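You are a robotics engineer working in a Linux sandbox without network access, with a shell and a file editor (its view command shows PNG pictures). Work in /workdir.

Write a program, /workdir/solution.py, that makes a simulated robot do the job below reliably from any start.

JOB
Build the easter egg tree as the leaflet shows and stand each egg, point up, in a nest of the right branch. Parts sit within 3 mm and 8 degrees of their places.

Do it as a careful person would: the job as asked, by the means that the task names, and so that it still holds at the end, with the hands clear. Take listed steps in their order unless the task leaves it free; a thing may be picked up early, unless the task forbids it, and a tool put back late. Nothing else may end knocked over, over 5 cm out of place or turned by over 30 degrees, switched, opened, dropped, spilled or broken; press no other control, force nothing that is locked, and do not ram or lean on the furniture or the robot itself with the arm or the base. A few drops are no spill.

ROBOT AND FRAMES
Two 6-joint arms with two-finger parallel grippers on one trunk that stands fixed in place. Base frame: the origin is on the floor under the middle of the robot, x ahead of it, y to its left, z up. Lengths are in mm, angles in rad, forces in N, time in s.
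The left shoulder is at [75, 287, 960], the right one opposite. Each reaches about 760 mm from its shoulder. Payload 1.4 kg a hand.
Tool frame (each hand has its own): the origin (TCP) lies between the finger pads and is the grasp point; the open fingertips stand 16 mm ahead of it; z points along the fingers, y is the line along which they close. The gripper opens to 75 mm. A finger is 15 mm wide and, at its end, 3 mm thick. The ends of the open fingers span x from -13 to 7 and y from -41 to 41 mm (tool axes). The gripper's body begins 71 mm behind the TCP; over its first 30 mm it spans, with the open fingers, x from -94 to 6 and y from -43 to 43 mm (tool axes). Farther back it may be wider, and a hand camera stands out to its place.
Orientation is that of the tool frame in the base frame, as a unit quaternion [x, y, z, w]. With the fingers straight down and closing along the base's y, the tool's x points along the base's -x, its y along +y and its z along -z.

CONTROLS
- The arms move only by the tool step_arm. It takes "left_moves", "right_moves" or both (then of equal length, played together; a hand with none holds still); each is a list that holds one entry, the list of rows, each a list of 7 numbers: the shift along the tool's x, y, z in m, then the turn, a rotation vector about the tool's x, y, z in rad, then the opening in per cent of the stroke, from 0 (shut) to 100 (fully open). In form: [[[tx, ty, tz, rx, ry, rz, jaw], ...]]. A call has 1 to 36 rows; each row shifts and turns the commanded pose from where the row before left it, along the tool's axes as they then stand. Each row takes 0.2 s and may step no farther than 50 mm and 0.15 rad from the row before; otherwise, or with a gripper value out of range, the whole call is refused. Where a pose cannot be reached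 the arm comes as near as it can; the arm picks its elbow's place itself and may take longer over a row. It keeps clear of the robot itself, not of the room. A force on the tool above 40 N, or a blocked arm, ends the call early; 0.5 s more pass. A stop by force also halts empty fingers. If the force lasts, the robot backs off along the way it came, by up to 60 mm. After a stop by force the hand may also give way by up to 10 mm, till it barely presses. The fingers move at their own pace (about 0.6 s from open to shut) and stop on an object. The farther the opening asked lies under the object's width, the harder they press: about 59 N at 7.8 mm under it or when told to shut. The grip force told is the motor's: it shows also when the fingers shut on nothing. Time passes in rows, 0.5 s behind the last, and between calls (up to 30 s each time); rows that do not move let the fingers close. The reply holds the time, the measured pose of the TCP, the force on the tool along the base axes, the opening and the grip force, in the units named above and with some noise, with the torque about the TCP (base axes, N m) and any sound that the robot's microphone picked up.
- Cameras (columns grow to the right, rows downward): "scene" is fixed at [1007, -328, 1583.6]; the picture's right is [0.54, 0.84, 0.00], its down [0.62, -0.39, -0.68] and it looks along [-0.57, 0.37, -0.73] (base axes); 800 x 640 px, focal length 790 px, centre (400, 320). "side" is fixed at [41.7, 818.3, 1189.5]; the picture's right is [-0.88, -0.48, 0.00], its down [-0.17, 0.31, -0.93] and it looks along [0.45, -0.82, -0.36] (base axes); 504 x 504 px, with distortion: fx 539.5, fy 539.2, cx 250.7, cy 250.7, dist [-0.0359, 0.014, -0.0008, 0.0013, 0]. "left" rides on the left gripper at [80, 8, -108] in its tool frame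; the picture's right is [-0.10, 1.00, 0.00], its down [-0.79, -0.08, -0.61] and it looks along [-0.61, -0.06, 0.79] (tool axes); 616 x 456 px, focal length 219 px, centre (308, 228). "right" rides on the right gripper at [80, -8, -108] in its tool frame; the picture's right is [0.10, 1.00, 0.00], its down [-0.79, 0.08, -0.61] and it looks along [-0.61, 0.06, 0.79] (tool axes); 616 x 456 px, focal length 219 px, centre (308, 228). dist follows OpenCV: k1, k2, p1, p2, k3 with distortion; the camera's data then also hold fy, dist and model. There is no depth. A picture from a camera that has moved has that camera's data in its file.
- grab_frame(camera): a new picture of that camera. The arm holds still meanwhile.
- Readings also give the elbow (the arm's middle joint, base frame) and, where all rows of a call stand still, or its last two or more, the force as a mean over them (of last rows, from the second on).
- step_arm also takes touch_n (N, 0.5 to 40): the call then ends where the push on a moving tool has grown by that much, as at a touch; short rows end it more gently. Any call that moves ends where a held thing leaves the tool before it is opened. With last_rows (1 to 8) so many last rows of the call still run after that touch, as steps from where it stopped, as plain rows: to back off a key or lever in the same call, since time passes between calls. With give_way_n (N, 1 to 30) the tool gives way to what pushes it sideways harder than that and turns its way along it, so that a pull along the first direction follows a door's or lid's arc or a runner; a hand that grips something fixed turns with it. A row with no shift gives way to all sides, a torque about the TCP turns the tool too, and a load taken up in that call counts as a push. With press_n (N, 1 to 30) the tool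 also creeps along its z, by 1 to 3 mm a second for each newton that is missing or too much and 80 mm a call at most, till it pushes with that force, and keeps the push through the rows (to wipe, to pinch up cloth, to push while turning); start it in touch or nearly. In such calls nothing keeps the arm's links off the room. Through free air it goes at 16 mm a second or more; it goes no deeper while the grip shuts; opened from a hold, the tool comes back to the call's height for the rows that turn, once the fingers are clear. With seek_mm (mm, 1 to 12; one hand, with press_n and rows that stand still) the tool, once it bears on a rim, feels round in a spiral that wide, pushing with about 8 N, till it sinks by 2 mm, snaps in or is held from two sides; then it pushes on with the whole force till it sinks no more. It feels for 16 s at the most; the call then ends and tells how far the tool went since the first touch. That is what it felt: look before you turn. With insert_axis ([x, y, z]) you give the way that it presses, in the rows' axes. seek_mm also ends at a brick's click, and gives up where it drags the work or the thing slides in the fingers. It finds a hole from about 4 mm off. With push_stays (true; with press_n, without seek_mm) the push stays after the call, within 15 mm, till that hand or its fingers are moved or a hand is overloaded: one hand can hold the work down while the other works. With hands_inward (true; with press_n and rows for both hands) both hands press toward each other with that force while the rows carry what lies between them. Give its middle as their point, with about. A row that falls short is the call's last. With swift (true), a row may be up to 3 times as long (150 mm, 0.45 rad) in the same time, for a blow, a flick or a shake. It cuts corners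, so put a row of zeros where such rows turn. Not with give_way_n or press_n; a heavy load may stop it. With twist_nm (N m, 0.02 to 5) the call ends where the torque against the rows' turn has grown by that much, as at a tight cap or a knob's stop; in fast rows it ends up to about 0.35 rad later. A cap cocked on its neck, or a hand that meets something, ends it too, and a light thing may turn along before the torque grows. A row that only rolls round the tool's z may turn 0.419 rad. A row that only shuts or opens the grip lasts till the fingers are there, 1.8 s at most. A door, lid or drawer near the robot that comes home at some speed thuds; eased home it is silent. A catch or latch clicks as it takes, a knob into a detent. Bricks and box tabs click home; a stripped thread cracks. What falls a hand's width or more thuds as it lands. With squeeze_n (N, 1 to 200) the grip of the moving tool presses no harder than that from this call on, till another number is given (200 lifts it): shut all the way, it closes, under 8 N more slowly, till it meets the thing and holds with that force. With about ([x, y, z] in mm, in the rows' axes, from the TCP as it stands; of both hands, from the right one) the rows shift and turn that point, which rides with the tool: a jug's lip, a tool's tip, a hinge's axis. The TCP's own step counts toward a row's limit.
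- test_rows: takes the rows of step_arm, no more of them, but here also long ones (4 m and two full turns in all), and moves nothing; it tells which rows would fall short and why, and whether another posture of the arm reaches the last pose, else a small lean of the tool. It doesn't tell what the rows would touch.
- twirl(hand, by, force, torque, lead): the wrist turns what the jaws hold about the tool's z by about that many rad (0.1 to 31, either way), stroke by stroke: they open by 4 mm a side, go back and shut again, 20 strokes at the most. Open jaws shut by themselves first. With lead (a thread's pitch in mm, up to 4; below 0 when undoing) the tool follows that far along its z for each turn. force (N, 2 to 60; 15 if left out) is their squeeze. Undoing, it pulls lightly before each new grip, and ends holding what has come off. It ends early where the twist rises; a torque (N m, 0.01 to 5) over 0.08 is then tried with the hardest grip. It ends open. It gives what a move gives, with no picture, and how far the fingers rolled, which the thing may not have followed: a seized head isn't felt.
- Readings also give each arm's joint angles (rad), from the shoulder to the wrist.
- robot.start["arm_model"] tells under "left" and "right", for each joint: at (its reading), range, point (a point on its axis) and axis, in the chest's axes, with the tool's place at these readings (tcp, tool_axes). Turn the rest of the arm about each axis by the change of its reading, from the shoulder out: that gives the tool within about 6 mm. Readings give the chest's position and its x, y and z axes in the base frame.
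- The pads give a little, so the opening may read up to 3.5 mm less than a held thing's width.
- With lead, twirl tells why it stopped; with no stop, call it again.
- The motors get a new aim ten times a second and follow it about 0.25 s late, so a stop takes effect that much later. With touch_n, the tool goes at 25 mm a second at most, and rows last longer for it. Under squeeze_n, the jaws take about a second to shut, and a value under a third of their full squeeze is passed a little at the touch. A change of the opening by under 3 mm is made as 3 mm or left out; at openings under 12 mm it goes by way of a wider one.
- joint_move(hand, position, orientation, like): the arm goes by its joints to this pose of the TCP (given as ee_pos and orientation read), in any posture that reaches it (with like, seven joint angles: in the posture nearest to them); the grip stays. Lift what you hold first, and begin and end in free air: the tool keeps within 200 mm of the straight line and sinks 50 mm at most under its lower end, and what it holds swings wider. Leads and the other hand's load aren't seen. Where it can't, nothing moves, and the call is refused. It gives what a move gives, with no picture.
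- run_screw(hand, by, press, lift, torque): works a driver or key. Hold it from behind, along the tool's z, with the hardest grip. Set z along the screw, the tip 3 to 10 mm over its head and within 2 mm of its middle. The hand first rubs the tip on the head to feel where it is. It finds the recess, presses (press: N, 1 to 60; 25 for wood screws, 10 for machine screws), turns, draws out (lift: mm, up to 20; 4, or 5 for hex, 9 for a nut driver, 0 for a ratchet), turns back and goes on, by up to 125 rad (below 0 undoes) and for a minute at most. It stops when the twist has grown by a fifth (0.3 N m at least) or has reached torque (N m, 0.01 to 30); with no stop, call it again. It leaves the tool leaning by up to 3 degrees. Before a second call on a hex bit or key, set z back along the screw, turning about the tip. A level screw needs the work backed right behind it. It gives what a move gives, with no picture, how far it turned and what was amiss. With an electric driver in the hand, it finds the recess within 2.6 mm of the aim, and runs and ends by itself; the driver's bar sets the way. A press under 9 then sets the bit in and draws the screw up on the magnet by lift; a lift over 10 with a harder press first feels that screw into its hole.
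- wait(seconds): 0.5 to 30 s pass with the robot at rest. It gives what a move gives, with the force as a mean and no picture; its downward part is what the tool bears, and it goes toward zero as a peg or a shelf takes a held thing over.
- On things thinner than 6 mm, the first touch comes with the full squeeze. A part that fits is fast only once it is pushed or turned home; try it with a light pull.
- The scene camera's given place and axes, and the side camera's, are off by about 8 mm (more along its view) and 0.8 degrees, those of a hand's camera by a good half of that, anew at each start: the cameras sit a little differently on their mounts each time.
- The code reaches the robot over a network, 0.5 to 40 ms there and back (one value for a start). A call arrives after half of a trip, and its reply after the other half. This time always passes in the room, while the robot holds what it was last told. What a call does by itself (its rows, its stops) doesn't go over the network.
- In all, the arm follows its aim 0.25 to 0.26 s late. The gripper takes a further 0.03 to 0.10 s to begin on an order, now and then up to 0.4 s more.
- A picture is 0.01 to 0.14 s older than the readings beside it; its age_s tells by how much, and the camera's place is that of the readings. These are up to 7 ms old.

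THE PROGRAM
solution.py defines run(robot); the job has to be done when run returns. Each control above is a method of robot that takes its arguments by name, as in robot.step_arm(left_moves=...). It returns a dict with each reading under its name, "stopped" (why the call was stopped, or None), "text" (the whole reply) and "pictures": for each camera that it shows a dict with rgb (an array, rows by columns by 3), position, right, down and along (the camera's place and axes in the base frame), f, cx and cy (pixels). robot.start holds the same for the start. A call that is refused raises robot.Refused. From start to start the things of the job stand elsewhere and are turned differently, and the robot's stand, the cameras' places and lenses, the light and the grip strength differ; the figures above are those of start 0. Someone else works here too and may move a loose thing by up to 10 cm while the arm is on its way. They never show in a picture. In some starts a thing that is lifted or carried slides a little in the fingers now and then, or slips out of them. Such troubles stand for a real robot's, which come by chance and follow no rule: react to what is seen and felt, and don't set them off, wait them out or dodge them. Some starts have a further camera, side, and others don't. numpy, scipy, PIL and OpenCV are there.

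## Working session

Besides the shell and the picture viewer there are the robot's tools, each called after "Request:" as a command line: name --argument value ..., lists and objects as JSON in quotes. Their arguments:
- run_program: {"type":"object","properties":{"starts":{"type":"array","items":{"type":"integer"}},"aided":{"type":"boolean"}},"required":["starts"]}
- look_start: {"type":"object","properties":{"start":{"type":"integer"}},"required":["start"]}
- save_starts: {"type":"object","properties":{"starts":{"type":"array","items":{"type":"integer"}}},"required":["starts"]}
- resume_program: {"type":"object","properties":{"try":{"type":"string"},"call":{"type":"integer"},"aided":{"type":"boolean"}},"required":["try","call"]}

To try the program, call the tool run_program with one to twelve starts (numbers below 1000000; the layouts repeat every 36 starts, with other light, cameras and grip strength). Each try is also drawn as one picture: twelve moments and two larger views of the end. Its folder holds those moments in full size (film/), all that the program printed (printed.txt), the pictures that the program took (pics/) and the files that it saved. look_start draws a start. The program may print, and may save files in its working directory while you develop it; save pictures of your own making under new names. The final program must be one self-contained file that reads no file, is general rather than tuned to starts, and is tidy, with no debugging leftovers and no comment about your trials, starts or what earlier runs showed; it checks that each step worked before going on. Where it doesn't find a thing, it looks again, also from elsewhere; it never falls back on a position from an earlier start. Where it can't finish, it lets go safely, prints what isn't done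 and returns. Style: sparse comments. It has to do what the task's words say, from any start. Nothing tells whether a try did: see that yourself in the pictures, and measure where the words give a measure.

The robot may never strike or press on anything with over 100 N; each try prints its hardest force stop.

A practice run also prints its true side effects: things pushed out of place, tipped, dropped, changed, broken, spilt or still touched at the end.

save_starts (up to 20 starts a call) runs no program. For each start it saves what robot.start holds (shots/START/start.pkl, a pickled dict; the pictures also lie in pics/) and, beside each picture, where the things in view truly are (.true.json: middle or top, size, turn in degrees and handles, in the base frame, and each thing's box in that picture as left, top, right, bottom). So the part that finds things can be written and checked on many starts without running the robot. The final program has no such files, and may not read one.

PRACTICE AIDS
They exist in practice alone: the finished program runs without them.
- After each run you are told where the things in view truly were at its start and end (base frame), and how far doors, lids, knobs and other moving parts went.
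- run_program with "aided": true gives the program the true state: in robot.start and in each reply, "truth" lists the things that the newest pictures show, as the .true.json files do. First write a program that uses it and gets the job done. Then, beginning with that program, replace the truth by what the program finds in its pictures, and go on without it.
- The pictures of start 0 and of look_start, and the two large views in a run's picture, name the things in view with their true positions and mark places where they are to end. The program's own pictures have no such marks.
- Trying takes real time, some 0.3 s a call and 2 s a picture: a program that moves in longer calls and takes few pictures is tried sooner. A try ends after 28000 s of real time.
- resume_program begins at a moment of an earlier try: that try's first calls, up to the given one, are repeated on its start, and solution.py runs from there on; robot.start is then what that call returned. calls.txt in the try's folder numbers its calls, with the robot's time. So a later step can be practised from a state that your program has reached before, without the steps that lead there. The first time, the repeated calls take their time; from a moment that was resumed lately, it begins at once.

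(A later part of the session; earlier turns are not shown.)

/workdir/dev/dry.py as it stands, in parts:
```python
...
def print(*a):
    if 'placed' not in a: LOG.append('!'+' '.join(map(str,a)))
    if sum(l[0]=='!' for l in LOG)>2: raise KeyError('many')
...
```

Request:
run_program --starts '[325,327,329,332,334,336,338,341,344,348,350,356]'

```text
start 325: the program ran to its end; ended at 995 s after 535 calls; force stops 0; side effects: none; picture: runs/022_start325/film.png
truly, at the start (base frame, mm): trunk piece middle [372.0, -49.0, 783.0], turned 93.0 degrees; long branch middle [570.0, 235.0, 760.0], turned -90.0 degrees; red easter egg middle [570.0, -165.0, 779.0], turned -90.0 degrees; red easter egg middle [490.0, -165.0, 779.0], turned -90.0 degrees; trunk piece middle [324.0, -83.0, 783.0], turned -68.0 degrees; middle branch middle [490.0, 235.0, 760.0], turned -90.0 degrees; blue easter egg middle [570.0, -240.0, 779.0], turned -90.0 degrees; blue easter egg middle [490.0, -240.0, 779.0], turned -90.0 degrees; trunk piece middle [390.0, -239.0, 783.0], turned -90.0 degrees; short branch middle [350.0, 228.0, 760.0], turned -69.0 degrees; yellow easter egg middle [570.0, -315.0, 779.0], turned -90.0 degrees; yellow easter egg middle [490.0, -315.0, 779.0], turned -90.0 degrees; wooden bird middle [390.0, -310.0, 782.0], turned -90.0 degrees; pale work board middle [470.0, 10.0, 750.0], turned -90.0 degrees; egg tree foot middle [490.0, 10.0, 773.0], turned -90.0 degrees
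truly, at the end (base frame, mm): trunk piece middle [490.0, 10.0, 809.0], turned 89.0 degrees; long branch middle [491.0, 10.0, 820.0], turned -91.0 degrees; red easter egg middle [490.0, -100.0, 845.0], turned -60.0 degrees; red easter egg middle [491.0, 120.0, 845.0], turned -123.0 degrees; trunk piece middle [490.0, 10.0, 855.0], turned -91.0 degrees; middle branch middle [490.0, 10.0, 866.0], turned -1.0 degrees; blue easter egg middle [403.0, 12.0, 891.0], turned -106.0 degrees; blue easter egg middle [573.0, 8.0, 891.0], turned -98.0 degrees; trunk piece middle [490.0, 10.0, 901.0], turned -92.0 degrees; short branch middle [490.0, 9.0, 912.0], turned -95.0 degrees; yellow easter egg middle [485.0, -49.0, 937.0], turned -36.0 degrees; yellow easter egg middle [495.0, 66.0, 937.0], turned -116.0 degrees; wooden bird middle [490.0, 9.0, 945.0], turned -93.0 degrees

start 327: the program ran to its end; ended at 1005 s after 576 calls; force stops 0; side effects: none; picture: runs/022_start327/film.png
truly, at the start (base frame, mm): trunk piece middle [390.0, -15.0, 783.0], turned -90.0 degrees; long branch middle [570.0, 335.0, 760.0], turned -90.0 degrees; red easter egg middle [570.0, -65.0, 779.0], turned -90.0 degrees; red easter egg middle [490.0, -65.0, 779.0], turned -90.0 degrees; trunk piece middle [343.0, 17.0, 783.0], turned -84.0 degrees; middle branch middle [490.0, 335.0, 760.0], turned -90.0 degrees; blue easter egg middle [570.0, -140.0, 779.0], turned -90.0 degrees; blue easter egg middle [490.0, -140.0, 779.0], turned -90.0 degrees; trunk piece middle [390.0, -139.0, 783.0], turned -90.0 degrees; short branch middle [410.0, 335.0, 760.0], turned -90.0 degrees; yellow easter egg middle [570.0, -215.0, 779.0], turned -90.0 degrees; yellow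 easter egg middle [490.0, -215.0, 779.0], turned -90.0 degrees; wooden bird middle [390.0, -210.0, 782.0], turned -90.0 degrees; egg tree foot middle [490.0, 110.0, 773.0], turned -90.0 degrees; pale work board middle [470.0, 110.0, 750.0], turned -90.0 degrees
truly, at the end (base frame, mm): trunk piece middle [490.0, 110.0, 809.0], turned -89.0 degrees; long branch middle [490.0, 110.0, 820.0], turned -89.0 degrees; red easter egg middle [493.0, -3.0, 845.0], turned -36.0 degrees; red easter egg middle [489.0, 219.0, 845.0], turned 142.0 degrees; trunk piece middle [489.0, 110.0, 855.0], turned -88.0 degrees; middle branch middle [489.0, 109.0, 866.0], turned -178.0 degrees; blue easter egg middle [402.0, 106.0, 891.0], turned -107.0 degrees; blue easter egg middle [576.0, 112.0, 891.0], turned -111.0 degrees; trunk piece middle [489.0, 109.0, 901.0], turned -88.0 degrees; short branch middle [489.0, 109.0, 912.0], turned 92.0 degrees; yellow easter egg middle [490.0, 53.0, 937.0], turned -72.0 degrees; yellow easter egg middle [488.0, 165.0, 937.0], turned -72.0 degrees; wooden bird middle [489.0, 109.0, 945.0], turned -88.0 degrees

start 329: the program ran to its end; ended at 991 s after 574 calls; force stops 0; side effects: none; picture: runs/022_start329/film.png
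truly, at the start (base frame, mm): trunk piece middle [335.0, -36.0, 783.0], turned -164.0 degrees; long branch middle [570.0, 235.0, 760.0], turned -90.0 degrees; red easter egg middle [570.0, -165.0, 779.0], turned -90.0 degrees; red easter egg middle [490.0, -165.0, 779.0], turned -90.0 degrees; trunk piece middle [339.0, -84.0, 783.0], turned -22.0 degrees; middle branch middle [490.0, 235.0, 760.0], turned -90.0 degrees; blue easter egg middle [570.0, -240.0, 779.0], turned -90.0 degrees; blue easter egg middle [490.0, -240.0, 779.0], turned -90.0 degrees; trunk piece middle [390.0, -239.0, 783.0], turned -90.0 degrees; short branch middle [352.0, 229.0, 760.0], turned -65.0 degrees; yellow easter egg middle [570.0, -315.0, 779.0], turned -90.0 degrees; yellow easter egg middle [490.0, -315.0, 779.0], turned -90.0 degrees; wooden bird middle [390.0, -310.0, 782.0], turned -90.0 degrees; pale work board middle [470.0, 10.0, 750.0], turned -90.0 degrees; egg tree foot middle [490.0, 10.0, 773.0], turned -90.0 degrees
truly, at the end (base frame, mm): trunk piece middle [490.0, 10.0, 809.0], turned -90.0 degrees; long branch middle [490.0, 10.0, 820.0], turned -90.0 degrees; red easter egg middle [490.0, -100.0, 845.0], turned -59.0 degrees; red easter egg middle [491.0, 121.0, 845.0], turned -141.0 degrees; trunk piece middle [490.0, 10.0, 855.0], turned 1.0 degrees; middle branch middle [490.0, 10.0, 866.0], turned 2.0 degrees; blue easter egg middle [404.0, 9.0, 891.0], turned -67.0 degrees; blue easter egg middle [575.0, 13.0, 891.0], turned -119.0 degrees; trunk piece middle [489.0, 10.0, 901.0], turned -89.0 degrees; short branch middle [489.0, 10.0, 912.0], turned -88.0 degrees; yellow easter egg middle [490.0, -47.0, 937.0], turned -55.0 degrees; yellow easter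 egg middle [487.0, 67.0, 937.0], turned -103.0 degrees; wooden bird middle [489.0, 10.0, 945.0], turned -89.0 degrees

start 332: the program ran to its end; ended at 1095 s after 607 calls; force stops 0; side effects: none; picture: runs/022_start332/film.png
truly, at the start (base frame, mm): trunk piece middle [349.0, -109.0, 783.0], turned -179.0 degrees; long branch middle [570.0, 185.0, 760.0], turned -90.0 degrees; red easter egg middle [570.0, -215.0, 779.0], turned -90.0 degrees; red easter egg middle [490.0, -215.0, 779.0], turned -90.0 degrees; trunk piece middle [390.0, -227.0, 783.0], turned -90.0 degrees; middle branch middle [490.0, 185.0, 760.0], turned -90.0 degrees; blue easter egg middle [570.0, -290.0, 779.0], turned -90.0 degrees; blue easter egg middle [490.0, -290.0, 779.0], turned -90.0 degrees; trunk piece middle [390.0, -289.0, 783.0], turned -90.0 degrees; short branch middle [410.0, 185.0, 760.0], turned -90.0 degrees; yellow easter egg middle [570.0, -365.0, 779.0], turned -90.0 degrees; yellow easter egg middle [490.0, -365.0, 779.0], turned -90.0 degrees; wooden bird middle [390.0, -360.0, 782.0], turned -90.0 degrees; pale work board middle [470.0, -40.0, 750.0], turned -90.0 degrees; egg tree foot middle [490.0, -40.0, 773.0], turned -90.0 degrees
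truly, at the end (base frame, mm): trunk piece middle [490.0, -40.0, 809.0], turned -180.0 degrees; long branch middle [490.0, -40.0, 820.0], turned -90.0 degrees; red easter egg middle [490.0, -151.0, 845.0], turned -35.0 degrees; red easter egg middle [490.0, 70.0, 845.0], turned -152.0 degrees; trunk piece middle [489.0, -40.0, 855.0], turned 1.0 degrees; middle branch middle [489.0, -40.0, 866.0], turned 1.0 degrees; blue easter egg middle [406.0, -42.0, 891.0], turned -96.0 degrees; blue easter egg middle [573.0, -39.0, 891.0], turned -91.0 degrees; trunk piece middle [489.0, -40.0, 901.0], turned -89.0 degrees; short branch middle [489.0, -40.0, 912.0], turned -89.0 degrees; yellow easter egg middle [491.0, -98.0, 937.0], turned -48.0 degrees; yellow easter egg middle [489.0, 15.0, 937.0], turned -106.0 degrees; wooden bird middle [489.0, -40.0, 945.0], turned -88.0 degrees

start 334: the program ran to its end; ended at 927 s after 513 calls; force stops 0; side effects: none; picture: runs/022_start334/film.png
truly, at the start (base frame, mm): trunk piece middle [340.0, -65.0, 783.0], turned -90.0 degrees; long branch middle [520.0, 285.0, 760.0], turned -90.0 degrees; red easter egg middle [520.0, -115.0, 779.0], turned -90.0 degrees; red easter egg middle [440.0, -115.0, 779.0], turned -90.0 degrees; trunk piece middle [340.0, -127.0, 783.0], turned -90.0 degrees; middle branch middle [440.0, 285.0, 760.0], turned -90.0 degrees; blue easter egg middle [520.0, -190.0, 779.0], turned -90.0 degrees; blue easter egg middle [440.0, -190.0, 779.0], turned -90.0 degrees; trunk piece middle [283.0, 14.0, 783.0], turned -159.0 degrees; short branch middle [330.0, 274.0, 760.0], turned -84.0 degrees; yellow easter egg middle [520.0, -265.0, 779.0], turned -90.0 degrees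; yellow easter egg middle [440.0, -265.0, 779.0], turned -90.0 degrees; wooden bird middle [340.0, -260.0, 782.0], turned -90.0 degrees; egg tree foot middle [440.0, 60.0, 773.0], turned -90.0 degrees; pale work board middle [420.0, 60.0, 750.0], turned -90.0 degrees
truly, at the end (base frame, mm): trunk piece middle [440.0, 60.0, 809.0], turned -91.0 degrees; long branch middle [440.0, 60.0, 820.0], turned 90.0 degrees; red easter egg middle [441.0, -51.0, 845.0], turned -79.0 degrees; red easter egg middle [440.0, 170.0, 845.0], turned 153.0 degrees; trunk piece middle [440.0, 60.0, 901.0], turned -90.0 degrees; middle branch middle [440.0, 60.0, 866.0], turned 180.0 degrees; blue easter egg middle [355.0, 61.0, 891.0], turned -111.0 degrees; blue easter egg middle [527.0, 61.0, 891.0], turned -126.0 degrees; trunk piece middle [440.0, 60.0, 855.0], turned -180.0 degrees; short branch middle [440.0, 60.0, 912.0], turned -92.0 degrees; yellow easter egg middle [439.0, 4.0, 937.0], turned -63.0 degrees; yellow easter egg middle [443.0, 117.0, 937.0], turned -76.0 degrees; wooden bird middle [440.0, 59.0, 945.0], turned -90.0 degrees

start 336: the program ran to its end; ended at 1219 s after 616 calls; force stops 0; side effects: none; picture: runs/022_start336/film.png
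truly, at the start (base frame, mm): trunk piece middle [326.0, -44.0, 783.0], turned 173.0 degrees; long branch middle [570.0, 235.0, 760.0], turned -90.0 degrees; red easter egg middle [570.0, -165.0, 779.0], turned -90.0 degrees; red easter egg middle [490.0, -165.0, 779.0], turned -90.0 degrees; trunk piece middle [435.0, -404.0, 753.0], turned 90.0 degrees; middle branch middle [490.0, 235.0, 760.0], turned -90.0 degrees; blue easter egg middle [570.0, -240.0, 779.0], turned -90.0 degrees; blue easter egg middle [490.0, -240.0, 779.0], turned -90.0 degrees; trunk piece middle [349.0, -416.0, 753.0], turned -5.0 degrees; short branch middle [410.0, 235.0, 760.0], turned -90.0 degrees; yellow easter egg middle [570.0, -315.0, 779.0], turned -90.0 degrees; yellow easter egg middle [490.0, -315.0, 779.0], turned -90.0 degrees; wooden bird middle [390.0, -310.0, 782.0], turned -90.0 degrees; pale work board middle [470.0, 10.0, 750.0], turned -90.0 degrees; egg tree foot middle [490.0, 10.0, 773.0], turned -90.0 degrees
truly, at the end (base frame, mm): trunk piece middle [490.0, 10.0, 809.0], turned -180.0 degrees; long branch middle [490.0, 11.0, 820.0], turned -90.0 degrees; red easter egg middle [490.0, -99.0, 845.0], turned -82.0 degrees; red easter egg middle [491.0, 120.0, 845.0], turned -109.0 degrees; trunk piece middle [490.0, 11.0, 855.0], turned 0.0 degrees; middle branch middle [490.0, 10.0, 866.0], turned 0.0 degrees; blue easter egg middle [577.0, 9.0, 891.0], turned -117.0 degrees; blue easter egg middle [404.0, 12.0, 891.0], turned -96.0 degrees; trunk piece middle [490.0, 10.0, 901.0], turned 180.0 degrees; short branch middle [490.0, 10.0, 912.0], turned -89.0 degrees; yellow easter egg middle [490.0, -47.0, 937.0], turned -42.0 degrees; yellow easter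 egg middle [490.0, 67.0, 937.0], turned -90.0 degrees; wooden bird middle [490.0, 10.0, 945.0], turned -90.0 degrees
truly, parts that move: brown mailer right front ear turns from 90 (shut) to 0 (open) degrees: -0 at the start, -0 to -0 on the way, -0 at the end; brown mailer right outer wall turns from 90 (shut) to 0 (open) degrees: 0 at the start, 0 to 0 on the way, 0 at the end; brown mailer right wall top turns from 90 (shut) to 0 (open) degrees: 0 at the start, 0 to 0 on the way, 0 at the end
the left arm stopped: stopped in row 6 (left hand): the held thing left the tool; the commanded pose is now the measured one

start 338: the program ran to its end; ended at 1331 s after 471 calls; force stops 0; side effects: none; picture: runs/022_start338/film.png
truly, at the start (base frame, mm): trunk piece middle [417.0, -101.0, 783.0], turned -25.0 degrees; long branch middle [620.0, 185.0, 760.0], turned -90.0 degrees; red easter egg middle [620.0, -215.0, 779.0], turned -90.0 degrees; red easter egg middle [540.0, -215.0, 779.0], turned -90.0 degrees; trunk piece middle [440.0, -227.0, 783.0], turned -90.0 degrees; middle branch middle [540.0, 185.0, 760.0], turned -90.0 degrees; blue easter egg middle [620.0, -290.0, 779.0], turned -90.0 degrees; blue easter egg middle [540.0, -290.0, 779.0], turned -90.0 degrees; trunk piece middle [583.0, -130.0, 783.0], turned 161.0 degrees; short branch middle [460.0, 185.0, 760.0], turned -90.0 degrees; yellow easter egg middle [620.0, -365.0, 779.0], turned -90.0 degrees; yellow easter egg middle [540.0, -365.0, 779.0], turned -90.0 degrees; wooden bird middle [440.0, -360.0, 782.0], turned -90.0 degrees; pale work board middle [520.0, -40.0, 750.0], turned -90.0 degrees; egg tree foot middle [540.0, -40.0, 773.0], turned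 -90.0 degrees
truly, at the end (base frame, mm): trunk piece middle [417.0, -101.0, 783.0], turned -25.0 degrees; long branch middle [548.0, 178.0, 777.0], turned -87.0 degrees; red easter egg middle [620.0, -215.0, 779.0], turned -90.0 degrees; red easter egg middle [540.0, -215.0, 779.0], turned -90.0 degrees; trunk piece middle [440.0, -227.0, 783.0], turned -90.0 degrees; middle branch middle [540.0, 185.0, 760.0], turned -90.0 degrees; blue easter egg middle [620.0, -290.0, 779.0], turned -90.0 degrees; blue easter egg middle [540.0, -290.0, 779.0], turned -90.0 degrees; trunk piece middle [540.0, -40.0, 809.0], turned 177.0 degrees; short branch middle [460.0, 185.0, 760.0], turned -90.0 degrees; yellow easter egg middle [620.0, -365.0, 779.0], turned -90.0 degrees; yellow easter egg middle [540.0, -365.0, 779.0], turned -90.0 degrees; wooden bird middle [440.0, -360.0, 782.0], turned -90.0 degrees
truly, parts that move: shoe brush drawer slides from 0 (shut) to 192 (open) mm: 0 at the start, 0 to 0 on the way, 0 at the end
the left arm stopped: stopped in row 8 (left hand): the held thing left the tool; the commanded pose is now the measured one
the long branch is not to be found
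the long branch is not to be found
the long branch is not to be found
the long branch is not to be found
the long branch is not to be found
the long branch is not to be found
Not done: the long branch is not in its place. Not on the tree: long branch, middle branch, short branch, red egg, red egg, blue egg, blue egg, yellow egg, yellow egg, trunk piece, trunk piece, bird

start 341: the program ran to its end; ended at 1048 s after 568 calls; force stops 0; side effects: none; picture: runs/022_start341/film.png
truly, at the start (base frame, mm): trunk piece middle [440.0, -65.0, 783.0], turned -90.0 degrees; long branch middle [620.0, 285.0, 760.0], turned -90.0 degrees; red easter egg middle [620.0, -115.0, 779.0], turned -90.0 degrees; red easter egg middle [540.0, -115.0, 779.0], turned -90.0 degrees; trunk piece middle [408.0, -2.0, 783.0], turned -65.0 degrees; middle branch middle [540.0, 285.0, 760.0], turned -90.0 degrees; blue easter egg middle [620.0, -190.0, 779.0], turned -90.0 degrees; blue easter egg middle [540.0, -190.0, 779.0], turned -90.0 degrees; trunk piece middle [440.0, -189.0, 783.0], turned -90.0 degrees; short branch middle [460.0, 285.0, 760.0], turned -90.0 degrees; yellow easter egg middle [620.0, -265.0, 779.0], turned -90.0 degrees; yellow easter egg middle [540.0, -265.0, 779.0], turned -90.0 degrees; wooden bird middle [440.0, -260.0, 782.0], turned -90.0 degrees; pale work board middle [520.0, 60.0, 750.0], turned -90.0 degrees; egg tree foot middle [540.0, 60.0, 773.0], turned -90.0 degrees
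truly, at the end (base frame, mm): trunk piece middle [540.0, 60.0, 855.0], turned -91.0 degrees; long branch middle [540.0, 60.0, 820.0], turned -91.0 degrees; red easter egg middle [538.0, -52.0, 845.0], turned -40.0 degrees; red easter egg middle [541.0, 170.0, 845.0], turned -150.0 degrees; trunk piece middle [540.0, 60.0, 809.0], turned -1.0 degrees; middle branch middle [540.0, 60.0, 866.0], turned -1.0 degrees; blue easter egg middle [456.0, 62.0, 891.0], turned -80.0 degrees; blue easter egg middle [624.0, 59.0, 891.0], turned -152.0 degrees; trunk piece middle [540.0, 60.0, 901.0], turned -91.0 degrees; short branch middle [540.0, 60.0, 912.0], turned -93.0 degrees; yellow easter egg middle [537.0, 3.0, 937.0], turned -66.0 degrees; yellow easter egg middle [542.0, 116.0, 937.0], turned -88.0 degrees; wooden bird middle [540.0, 60.0, 945.0], turned -91.0 degrees
the left arm stopped: stopped in row 6 (left hand): the held thing left the tool; the commanded pose is now the measured one

start 344: the program ran to its end; ended at 1095 s after 599 calls; force stops 0; side effects: none; picture: runs/022_start344/film.png
truly, at the start (base frame, mm): trunk piece middle [400.0, 11.0, 783.0], turned 85.0 degrees; long branch middle [620.0, 335.0, 760.0], turned -90.0 degrees; red easter egg middle [620.0, -65.0, 779.0], turned -90.0 degrees; red easter egg middle [540.0, -65.0, 779.0], turned -90.0 degrees; trunk piece middle [440.0, -77.0, 783.0], turned -90.0 degrees; middle branch middle [540.0, 335.0, 760.0], turned -90.0 degrees; blue easter egg middle [620.0, -140.0, 779.0], turned -90.0 degrees; blue easter egg middle [540.0, -140.0, 779.0], turned -90.0 degrees; trunk piece middle [501.0, -310.0, 754.0], turned -177.0 degrees; short branch middle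 [431.0, 333.0, 760.0], turned 133.0 degrees; yellow easter egg middle [620.0, -215.0, 779.0], turned -90.0 degrees; yellow easter egg middle [540.0, -215.0, 779.0], turned -90.0 degrees; wooden bird middle [440.0, -210.0, 782.0], turned -90.0 degrees; egg tree foot middle [540.0, 110.0, 773.0], turned -90.0 degrees; pale work board middle [520.0, 110.0, 750.0], turned -90.0 degrees
truly, at the end (base frame, mm): trunk piece middle [540.0, 110.0, 809.0], turned 89.0 degrees; long branch middle [540.0, 110.0, 820.0], turned -92.0 degrees; red easter egg middle [537.0, -2.0, 845.0], turned -36.0 degrees; red easter egg middle [543.0, 221.0, 845.0], turned -163.0 degrees; trunk piece middle [540.0, 110.0, 855.0], turned -90.0 degrees; middle branch middle [540.0, 110.0, 866.0], turned -2.0 degrees; blue easter egg middle [455.0, 113.0, 891.0], turned -51.0 degrees; blue easter egg middle [626.0, 106.0, 891.0], turned -157.0 degrees; trunk piece middle [540.0, 110.0, 901.0], turned 0.0 degrees; short branch middle [540.0, 110.0, 912.0], turned 89.0 degrees; yellow easter egg middle [537.0, 53.0, 937.0], turned -59.0 degrees; yellow easter egg middle [541.0, 165.0, 937.0], turned -74.0 degrees; wooden bird middle [540.0, 109.0, 945.0], turned -90.0 degrees
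the bird is held awkwardly

start 348: the program ran to its end; ended at 1017 s after 537 calls; force stops 0; side effects: none; picture: runs/022_start348/film.png
truly, at the start (base frame, mm): trunk piece middle [308.0, -412.0, 753.0], turned -172.0 degrees; long branch middle [570.0, 235.0, 760.0], turned -90.0 degrees; red easter egg middle [570.0, -165.0, 779.0], turned -90.0 degrees; red easter egg middle [490.0, -165.0, 779.0], turned -90.0 degrees; trunk piece middle [358.0, -42.0, 783.0], turned 95.0 degrees; middle branch middle [490.0, 235.0, 760.0], turned -90.0 degrees; blue easter egg middle [570.0, -240.0, 779.0], turned -90.0 degrees; blue easter egg middle [490.0, -240.0, 779.0], turned -90.0 degrees; trunk piece middle [390.0, -239.0, 783.0], turned -90.0 degrees; short branch middle [410.0, 235.0, 760.0], turned -90.0 degrees; yellow easter egg middle [570.0, -315.0, 779.0], turned -90.0 degrees; yellow easter egg middle [490.0, -315.0, 779.0], turned -90.0 degrees; wooden bird middle [390.0, -310.0, 782.0], turned -90.0 degrees; pale work board middle [470.0, 10.0, 750.0], turned -90.0 degrees; egg tree foot middle [490.0, 10.0, 773.0], turned -90.0 degrees
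truly, at the end (base frame, mm): trunk piece middle [489.0, 10.0, 901.0], turned -90.0 degrees; long branch middle [490.0, 10.0, 820.0], turned -89.0 degrees; red easter egg middle [493.0, -100.0, 845.0], turned -80.0 degrees; red easter egg middle [490.0, 119.0, 845.0], turned -132.0 degrees; trunk piece middle [490.0, 10.0, 809.0], turned 90.0 degrees; middle branch middle [489.0, 10.0, 866.0], turned 0.0 degrees; blue easter egg middle [405.0, 9.0, 891.0], turned -116.0 degrees; blue easter egg middle [574.0, 9.0, 891.0], turned -84.0 degrees; trunk piece middle [489.0, 10.0, 855.0], turned -90.0 degrees; short branch middle [489.0, 9.0, 912.0], turned -91.0 degrees; yellow easter egg middle [489.0, -47.0, 937.0], turned -42.0 degrees; yellow easter egg middle [491.0, 66.0, 937.0], turned -101.0 degrees; wooden bird middle [489.0, 9.0, 945.0], turned -90.0 degrees
truly, parts that move: brown mailer right inner wall turns from 90 (shut) to 0 (open) degrees: 0 at the start, 0 to 0 on the way, 0 at the end

start 350: the program ran to its end; ended at 1019 s after 566 calls; force stops 0; side effects: none; picture: runs/022_start350/film.png
truly, at the start (base frame, mm): trunk piece middle [273.0, -4.0, 783.0], turned -176.0 degrees; long branch middle [470.0, 285.0, 760.0], turned -90.0 degrees; red easter egg middle [470.0, -115.0, 779.0], turned -90.0 degrees; red easter egg middle [390.0, -115.0, 779.0], turned -90.0 degrees; trunk piece middle [290.0, -127.0, 783.0], turned -90.0 degrees; middle branch middle [390.0, 285.0, 760.0], turned -90.0 degrees; blue easter egg middle [470.0, -190.0, 779.0], turned -90.0 degrees; blue easter egg middle [390.0, -190.0, 779.0], turned -90.0 degrees; trunk piece middle [290.0, -189.0, 783.0], turned -90.0 degrees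; short branch middle [310.0, 285.0, 760.0], turned -90.0 degrees; yellow easter egg middle [470.0, -265.0, 779.0], turned -90.0 degrees; yellow easter egg middle [390.0, -265.0, 779.0], turned -90.0 degrees; wooden bird middle [290.0, -260.0, 782.0], turned -90.0 degrees; egg tree foot middle [390.0, 60.0, 773.0], turned -90.0 degrees; pale work board middle [370.0, 60.0, 750.0], turned -90.0 degrees; egg tree leaflet middle [711.0, 68.0, 873.0], turned -91.0 degrees
truly, at the end (base frame, mm): trunk piece middle [390.0, 60.0, 809.0], turned -90.0 degrees; long branch middle [390.0, 60.0, 820.0], turned 92.0 degrees; red easter egg middle [394.0, -50.0, 845.0], turned -65.0 degrees; red easter egg middle [387.0, 170.0, 845.0], turned 125.0 degrees; trunk piece middle [390.0, 60.0, 855.0], turned -90.0 degrees; middle branch middle [390.0, 60.0, 866.0], turned -180.0 degrees; blue easter egg middle [307.0, 60.0, 891.0], turned -116.0 degrees; blue easter egg middle [476.0, 59.0, 891.0], turned -143.0 degrees; trunk piece middle [389.0, 59.0, 901.0], turned -90.0 degrees; short branch middle [389.0, 59.0, 912.0], turned -92.0 degrees; yellow easter egg middle [388.0, 2.0, 937.0], turned -39.0 degrees; yellow easter egg middle [393.0, 116.0, 937.0], turned -71.0 degrees; wooden bird middle [389.0, 59.0, 945.0], turned -91.0 degrees
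the left arm stopped: stopped in row 6 (left hand): the held thing left the tool; the commanded pose is now the measured one
the right arm stopped: right hand out of reach, approached as far as the arm can

start 356: the program ran to its end; ended at 969 s after 560 calls; force stops 0; side effects: none; picture: runs/022_start356/film.png
truly, at the start (base frame, mm): trunk piece middle [294.0, 81.0, 783.0], turned 155.0 degrees; long branch middle [520.0, 385.0, 760.0], turned -90.0 degrees; red easter egg middle [520.0, -15.0, 779.0], turned -90.0 degrees; red easter egg middle [440.0, -15.0, 779.0], turned -90.0 degrees; trunk piece middle [340.0, -27.0, 783.0], turned -90.0 degrees; middle branch middle [440.0, 385.0, 760.0], turned -90.0 degrees; blue easter egg middle [520.0, -90.0, 779.0], turned -90.0 degrees; blue easter egg middle [440.0, -90.0, 779.0], turned -90.0 degrees; trunk piece middle [340.0, -89.0, 783.0], turned -90.0 degrees; short branch middle [360.0, 385.0, 760.0], turned -90.0 degrees; yellow easter egg middle [520.0, -165.0, 779.0], turned -90.0 degrees; yellow easter egg middle [440.0, -165.0, 779.0], turned -90.0 degrees; wooden bird middle [340.0, -160.0, 782.0], turned -90.0 degrees; egg tree foot middle [440.0, 160.0, 773.0], turned -90.0 degrees; pale work board middle [420.0, 160.0, 750.0], turned -90.0 degrees
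truly, at the end (base frame, mm): trunk piece middle [440.0, 160.0, 809.0], turned 179.0 degrees; long branch middle [440.0, 160.0, 820.0], turned 89.0 degrees; red easter egg middle [439.0, 51.0, 845.0], turned -45.0 degrees; red easter egg middle [442.0, 268.0, 845.0], turned 132.0 degrees; trunk piece middle [439.0, 160.0, 855.0], turned -92.0 degrees; middle branch middle [439.0, 160.0, 866.0], turned 179.0 degrees; blue easter egg middle [354.0, 161.0, 891.0], turned -101.0 degrees; blue easter egg middle [525.0, 157.0, 891.0], turned 155.0 degrees; trunk piece middle [439.0, 160.0, 901.0], turned -92.0 degrees; short branch middle [439.0, 160.0, 912.0], turned 89.0 degrees; yellow easter egg middle [439.0, 103.0, 937.0], turned -84.0 degrees; yellow easter egg middle [442.0, 217.0, 937.0], turned -61.0 degrees; wooden bird middle [439.0, 159.0, 945.0], turned -91.0 degrees; egg tree foot middle [440.0, 160.0, 773.0], turned -90.0 degrees; pale work board middle [420.0, 160.0, 750.0], turned -90.0 degrees
```

```bash
cd /workdir && cmp solution.py dev/clean.py && ls runs | tail -14 && cat runs/022_start338/printed.txt && tail -5 runs/022_start338/calls.txt && ls runs/022_start338/pics | wc -l && ls runs/022_start338/film
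```

```text
020_start323
021_start305
022_start325
022_start327
022_start329
022_start332
022_start334
022_start336
022_start338
022_start341
022_start344
022_start348
022_start350
022_start356
the left arm stopped: stopped in row 8 (left hand): the held thing left the tool; the commanded pose is now the measured one
the long branch is not to be found
the long branch is not to be found
the long branch is not to be found
the long branch is not to be found
the long branch is not to be found
the long branch is not to be found
Not done: the long branch is not in its place. Not on the tree: long branch, middle branch, short branch, red egg, red egg, blue egg, blue egg, yellow egg, yellow egg, trunk piece, trunk piece, bird
467 1316.8 s grab_frame
468 1321.3 s step_arm
469 1321.3 s grab_frame
470 1327.4 s step_arm
471 1330.5 s step_arm
492
00_0s.png
01_78s.png
02_149s.png
03_227s.png
04_352s.png
05_497s.png
06_676s.png
07_762s.png
08_905s.png
09_1023s.png
10_1197s.png
11_1331s.png
```

View /workdir/runs/022_start338/film.png

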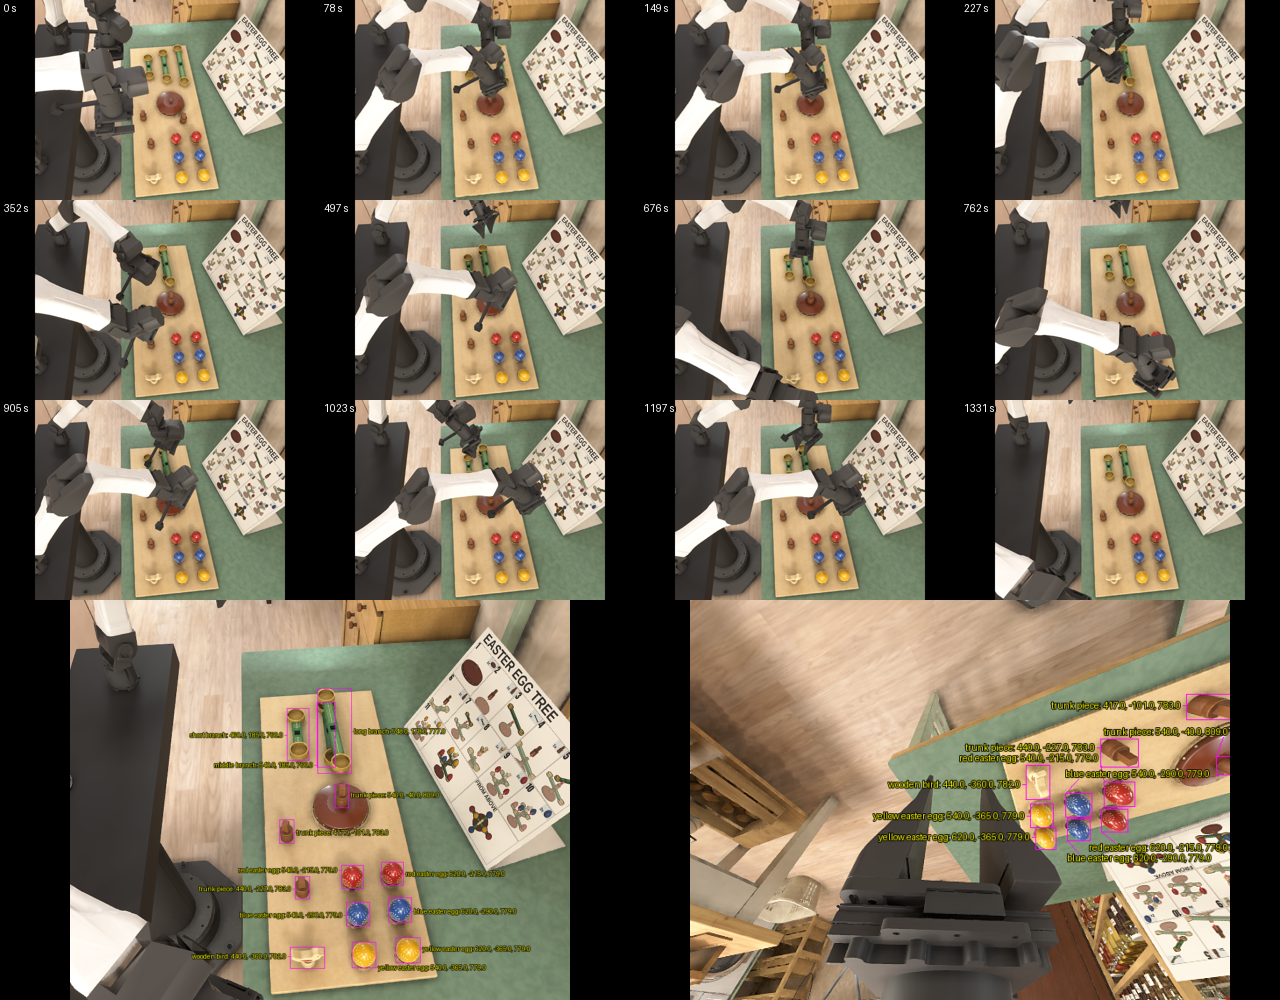

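```bash
cd /workdir && ls runs/022_start327 && ls runs/022_start327/pics | sed 's/^[0-9]*_//' | sort | uniq -c && ls runs/022_start327/film && stat -c '%y %n' runs/022_start3*/film.png | cut -c1-19,36- && sed -n 1,200p src/b_shapes.py | grep -n -i -E "REACH|NEST|EGG|PEGS|BAR_TOP" | head -40
```

```text
calls.txt
film
film.png
pics
printed.txt
solution.py
    146 left.json
    146 left.png
    115 right.json
    115 right.png
      1 scene.json
      1 scene.png
      1 side.json
      1 side.png
00_0s.png
01_67s.png
02_91s.png
03_134s.png
04_173s.png
05_250s.png
06_312s.png
07_436s.png
08_540s.png
09_751s.png
10_883s.png
11_1005s.png
1970-01-01 00:00:00 runs/022_start325/film.png
1970-01-01 00:00:00 runs/022_start327/film.png
1970-01-01 00:00:00 runs/022_start329/film.png
1970-01-01 00:00:00 runs/022_start332/film.png
1970-01-01 00:00:00 runs/022_start334/film.png
1970-01-01 00:00:00 runs/022_start336/film.png
1970-01-01 00:00:00 runs/022_start338/film.png
1970-01-01 00:00:00 runs/022_start341/film.png
1970-01-01 00:00:00 runs/022_start344/film.png
1970-01-01 00:00:00 runs/022_start348/film.png
1970-01-01 00:00:00 runs/022_start350/film.png
1970-01-01 00:00:00 runs/022_start356/film.png
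51:def branch_shape(reach):
52:    bar = [box(side * np.array(x), side * np.array(y), (0, BAR_TOP - 0.2))
53:           for side in (-1, 1) for x, y in (((7, reach - 21), (-12.3, 12.3)), ((-7, 7), (7, 12.3)))]
55:        Solid(lathe([(22.2, 0.6), (22.9, 6), (22.9, NEST_TOP)], x), 'nest') for x in (-reach, reach)]
59:    """Points on an egg, at the angles a from its blunt end and b round it."""
64:def egg_shape(stuff):
69:def egg_paint():
77:    return np.float32(points - UP * EGG_BELLY), np.float32(unit(np.cross(shell(a, b + 1e-3) - points, shell(a + 1e-3, b) - points))), np.float32(pale - pale.mean())
108:    'nest': ([(0.04, 0.3, -0.15), (0.14, 0.46, -1.0)], (0.028, 0.07, 0.24)),
117:                              for kin in ('board bird', 'red foot trunk', 'table branch', 'nest yellow trunk'))
119:BOARD_LEVEL, FOOT_TOP, TRUNK_TOP, BAR_TOP, NEST_TOP, NEST_FLOOR, EGG_BELLY = 752.0, 26.0, 34.0, 12.0, 17.3, 5.7, 22.0
121:REACH = {'long branch': 110.0, 'middle branch': 85.0, 'short branch': 57.0}
122:EGGS = {'red egg': 'long branch', 'blue egg': 'middle branch', 'yellow egg': 'short branch'}
123:PEGS = {'peg': (FOOT_TOP, 42.0), 'trunk piece': (TRUNK_TOP, 62.0)}
131:    **{kind: branch_shape(reach) for kind, reach in REACH.items()},
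132:    **{kind: egg_shape(kind.split()[0]) for kind in EGGS},
```

View /workdir/runs/022_start327/film.png

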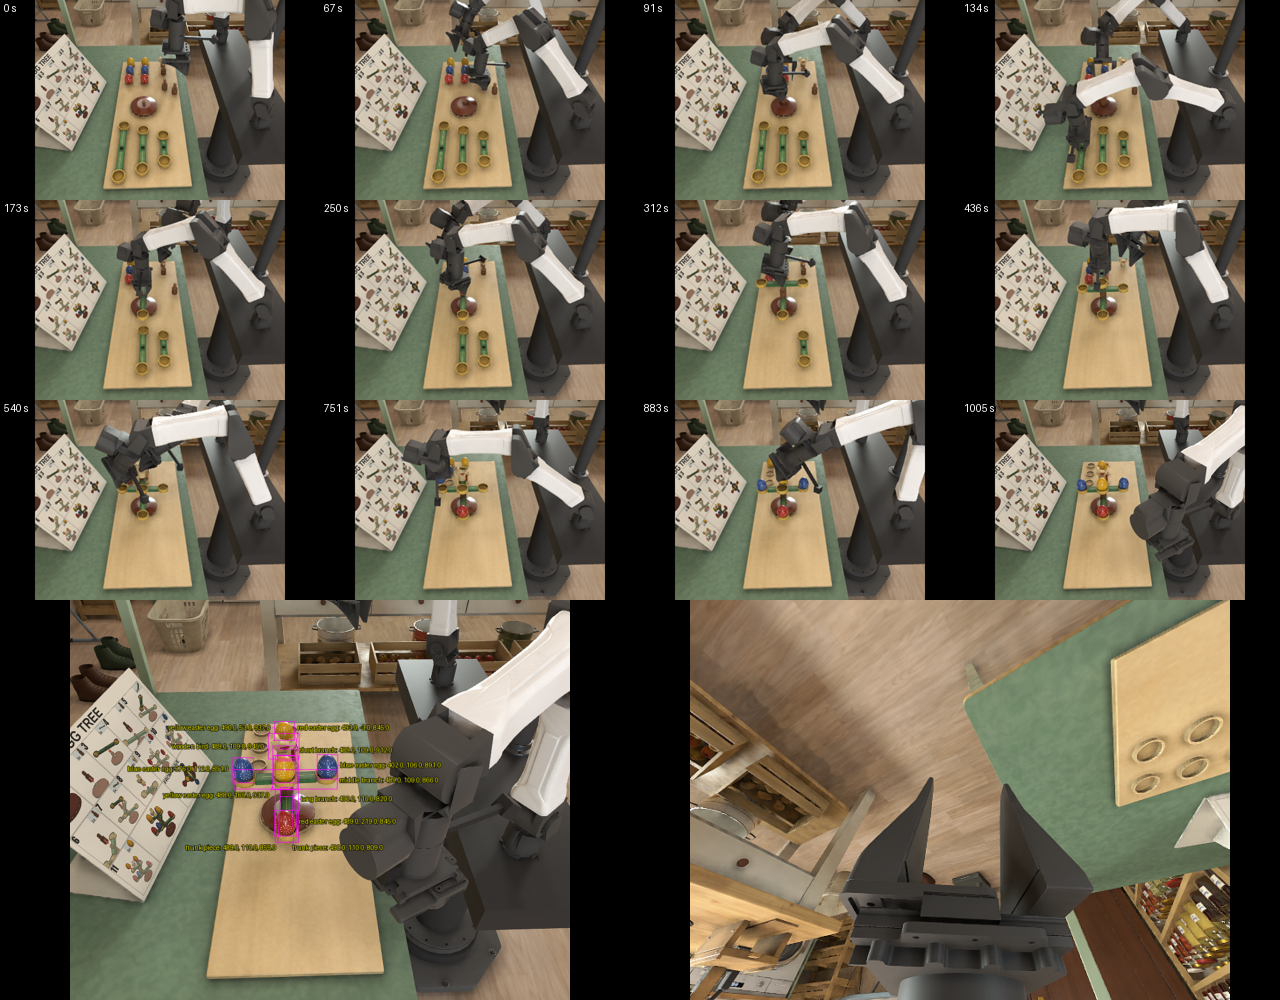

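```bash
cd /workdir && cat > dev/off22.py <<'E'
import numpy as np
D={325:[((491,10,-91),(490,-100),(491,120)),((490,10,-1),(403,12),(573,8)),((490,9,-95),(485,-49),(495,66))],
327:[((490,110,-89),(493,-3),(489,219)),((489,109,-178),(402,106),(576,112)),((489,109,92),(490,53),(488,165))],
329:[((490,10,-90),(490,-100),(491,121)),((490,10,2),(404,9),(575,13)),((489,10,-88),(490,-47),(487,67))],
332:[((490,-40,-90),(490,-151),(490,70)),((489,-40,1),(406,-42),(573,-39)),((489,-40,-89),(491,-98),(489,15))],
334:[((440,60,90),(441,-51),(440,170)),((440,60,180),(355,61),(527,61)),((440,60,-92),(439,4),(443,117))],
336:[((490,11,-90),(490,-99),(491,120)),((490,10,0),(577,9),(404,12)),((490,10,-89),(490,-47),(490,67))],
341:[((540,60,-91),(538,-52),(541,170)),((540,60,-1),(456,62),(624,59)),((540,60,-93),(537,3),(542,116))],
344:[((540,110,-92),(537,-2),(543,221)),((540,110,-2),(455,113),(626,106)),((540,110,89),(537,53),(541,165))],
348:[((490,10,-89),(493,-100),(490,119)),((489,10,0),(405,9),(574,9)),((489,9,-91),(489,-47),(491,66))],
350:[((390,60,92),(394,-50),(387,170)),((390,60,-180),(307,60),(476,59)),((389,59,-92),(388,2),(393,116))],
356:[((440,160,89),(439,51),(442,268)),((439,160,179),(354,161),(525,157)),((439,160,89),(439,103),(442,217))]}
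for s,B in D.items():
    o=[]
    for (b,*E),r in zip(B,(110,85,57)):
        u=np.array([np.cos(np.radians(b[2])),np.sin(np.radians(b[2]))])
        o+=[min(np.linalg.norm(np.array(e)-b[:2]-k*r*u) for k in(1,-1)) for e in E]
    print(s,np.round(o,1))
E
python3 dev/off22.py; sed -n 48,80p src/b_shapes.py; grep -n "class Site" -A48 src/*.py | cut -d- -f3- | head -70; tail -3 runs/022_start327/calls.txt
```

```text
325 [0.9 1.9 2.1 2.1 1.2 0.2]
327 [3.2 1.3 2.1 2.1 1.4 1.4]
329 [0.  1.4 2.2 0.1 1.  0. ]
332 [1.  0.  2.1 1.1 1.4 2.2]
334 [1.4 0.  1.  2.2 1.4 1. ]
336 [0.  1.4 2.2 2.2 1.  1. ]
341 [2.  0.9 1.1 1.1 0.1 1.3]
344 [2.2 1.4 0.1 1.5 2.  2. ]
348 [1.1 2.2 1.4 1.  1.4 1. ]
350 [0.2 0.8 2.  1.4 1.  2. ]
356 [1.3 2.  0.5 1.8 1.  2. ]
    return [Solid(lathe([(60.8, 7.3), (59.5, 15.5), (29.3, FOOT_TOP)], n=48), 'foot'), Solid(lathe([(67, 0), (67, 6.8)]), 'board', UNSEEN)]


def branch_shape(reach):
    bar = [box(side * np.array(x), side * np.array(y), (0, BAR_TOP - 0.2))
           for side in (-1, 1) for x, y in (((7, reach - 21), (-12.3, 12.3)), ((-7, 7), (7, 12.3)))]
    return [Solid(points, 'branch') for points in bar] + [
        Solid(lathe([(22.2, 0.6), (22.9, 6), (22.9, NEST_TOP)], x), 'nest') for x in (-reach, reach)]


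def shell(a, b):
    """Points on an egg, at the angles a from its blunt end and b round it."""
    width = 20.85 * np.sin(a) * (1 + 0.14 * np.cos(a) + 0.05 * np.cos(a) ** 2)
    return np.c_[width * np.cos(b), width * np.sin(b), 27.4 - 28 * np.cos(a)]


def egg_shape(stuff):
    return [Solid(shell(*np.array(list(product(np.linspace(0.2, np.pi - 0.2, 13), np.arange(0, 360, 18) * DEG))).T), stuff)]


@cache
def egg_paint():
    """Four flowers and two rings of pins: points from the belly, their normals, and how pale each is beside the rest."""
    marks = [(91.2 + 22.5 * r * np.sin(k * 15 * DEG), 30 * r * np.cos(k * 15 * DEG), (-r) ** k / r ** (k - 1))
             for r in (0.68, 1) for k in range(24)]
    marks += [(90.6 + side * far, 11.25 * k, -pale * (-1) ** k) for side in (-1, 1) for far, pale in ((40.8, 1), (51, 0.7)) for k in range(8)]
    marks += [(90.6 + side * far, b, -0.5) for side in (-1, 1) for far, b in ((0, 0), (8, 45), (22, 45), (31, 0), (31, 25), (31, -25))]
    a, b, pale = np.concatenate([np.array(marks) + (0, 90 * k, 0) for k in range(4)]).T * [[DEG], [DEG], [1]]
    points = shell(a, b)
    return np.float32(points - UP * EGG_BELLY), np.float32(unit(np.cross(shell(a, b + 1e-3) - points, shell(a + 1e-3, b) - points))), np.float32(pale - pale.mean())


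def bird_shape():
src/f_job.py:15:class Site:
    """Where a part is to sit: a pose on a base, which the part enters from `depth` above, in any of `ways` turns."""

    def __init__(self, base, local, depth, ways, supports):
        self.base, self.local, self.depth, self.ways, self.supports = base, local, depth, ways, supports
        self.lift, self.play = (depth + 14, 1.5) if base.kind in REACH else (max(depth + 22, 38), 0.8)

    def level(self, way=0, up=0):
        return self.base.levelled() @ self.local @ upright(UP * up, way * 2 * np.pi / self.ways)

    def at(self, way=0, up=0):
        """The part's pose: plumb, but where the site is while the tree leans."""
        return shifted(self.level(way, up), ((self.base.T - self.base.levelled()) @ self.local)[:3, 3])

    def offset(self, part):
        return inv(self.base.T @ self.local) @ part.T

    def near(self, part):
        centre = skin(part.kind)[0].mean(0)
        return np.linalg.norm(apply(self.offset(part), centre) - centre) < 22

    def holds(self, part, lenience=1.0):
        """A part is straight once it is down on its peg; an egg either stands on its flat end or lies well over."""
        off = self.offset(part)
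        return (np.linalg.norm(apply(off, UP * 20) - UP * 20) < 5 * lenience and lean(off) < 11 * DEG
                and abs(wrap(heading(off), 2 * np.pi / self.ways)) < 7 * DEG * lenience)

    def seat(self, part):
        """Take a part to sit as its peg or its nest allows."""
        off = self.offset(part)
        T = self.base.T @ self.local @ upright((*np.clip(off[:2, 3] * 0.7, -self.play, self.play), 0), heading(off))
        part.put(T, (0.5, 0.5, 0.15, 0.2, 0.2, 1.5), self.supports[-1])
        self.place = part.local[:3, 3]


class Job:
    def __init__(self, robot):
        self.robot, self.arms = robot, [Arm(robot, 'left'), Arm(robot, 'right')]
        self.arms[0].mate, self.arms[1].mate = self.arms[::-1]
        self.board = Thing('board', upright((450, 0, BOARD_LEVEL)), (0.1, 0.1, 0.01, 0.001, 0.001, 0.01))
        self.furnish()
        self.overseer = Body(camera(robot.start['pictures']['scene']), (10, 10, 10, 1, 1, 1))
        self.parts, self.tree, self.sites, self.rings, self.leads, self.views, self.seen = [], [], {}, [], [], [], {}
        self.steadier = self.latest = None

    def furnish(self):
        """The table, the leaflet's stand behind the board, the robot's own platform and the layer that loose parts lie in."""
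        self.table = fixture(box((-230, 600), (-900, 900), (-60, -12)), self.board)
        self.apron = fixture(box((-185, 185), (-410, 410), (-14, -12)), self.board, 'table')
574 986.7 s grab_frame
575 1000.2 s step_arm
576 1005.4 s step_arm
```

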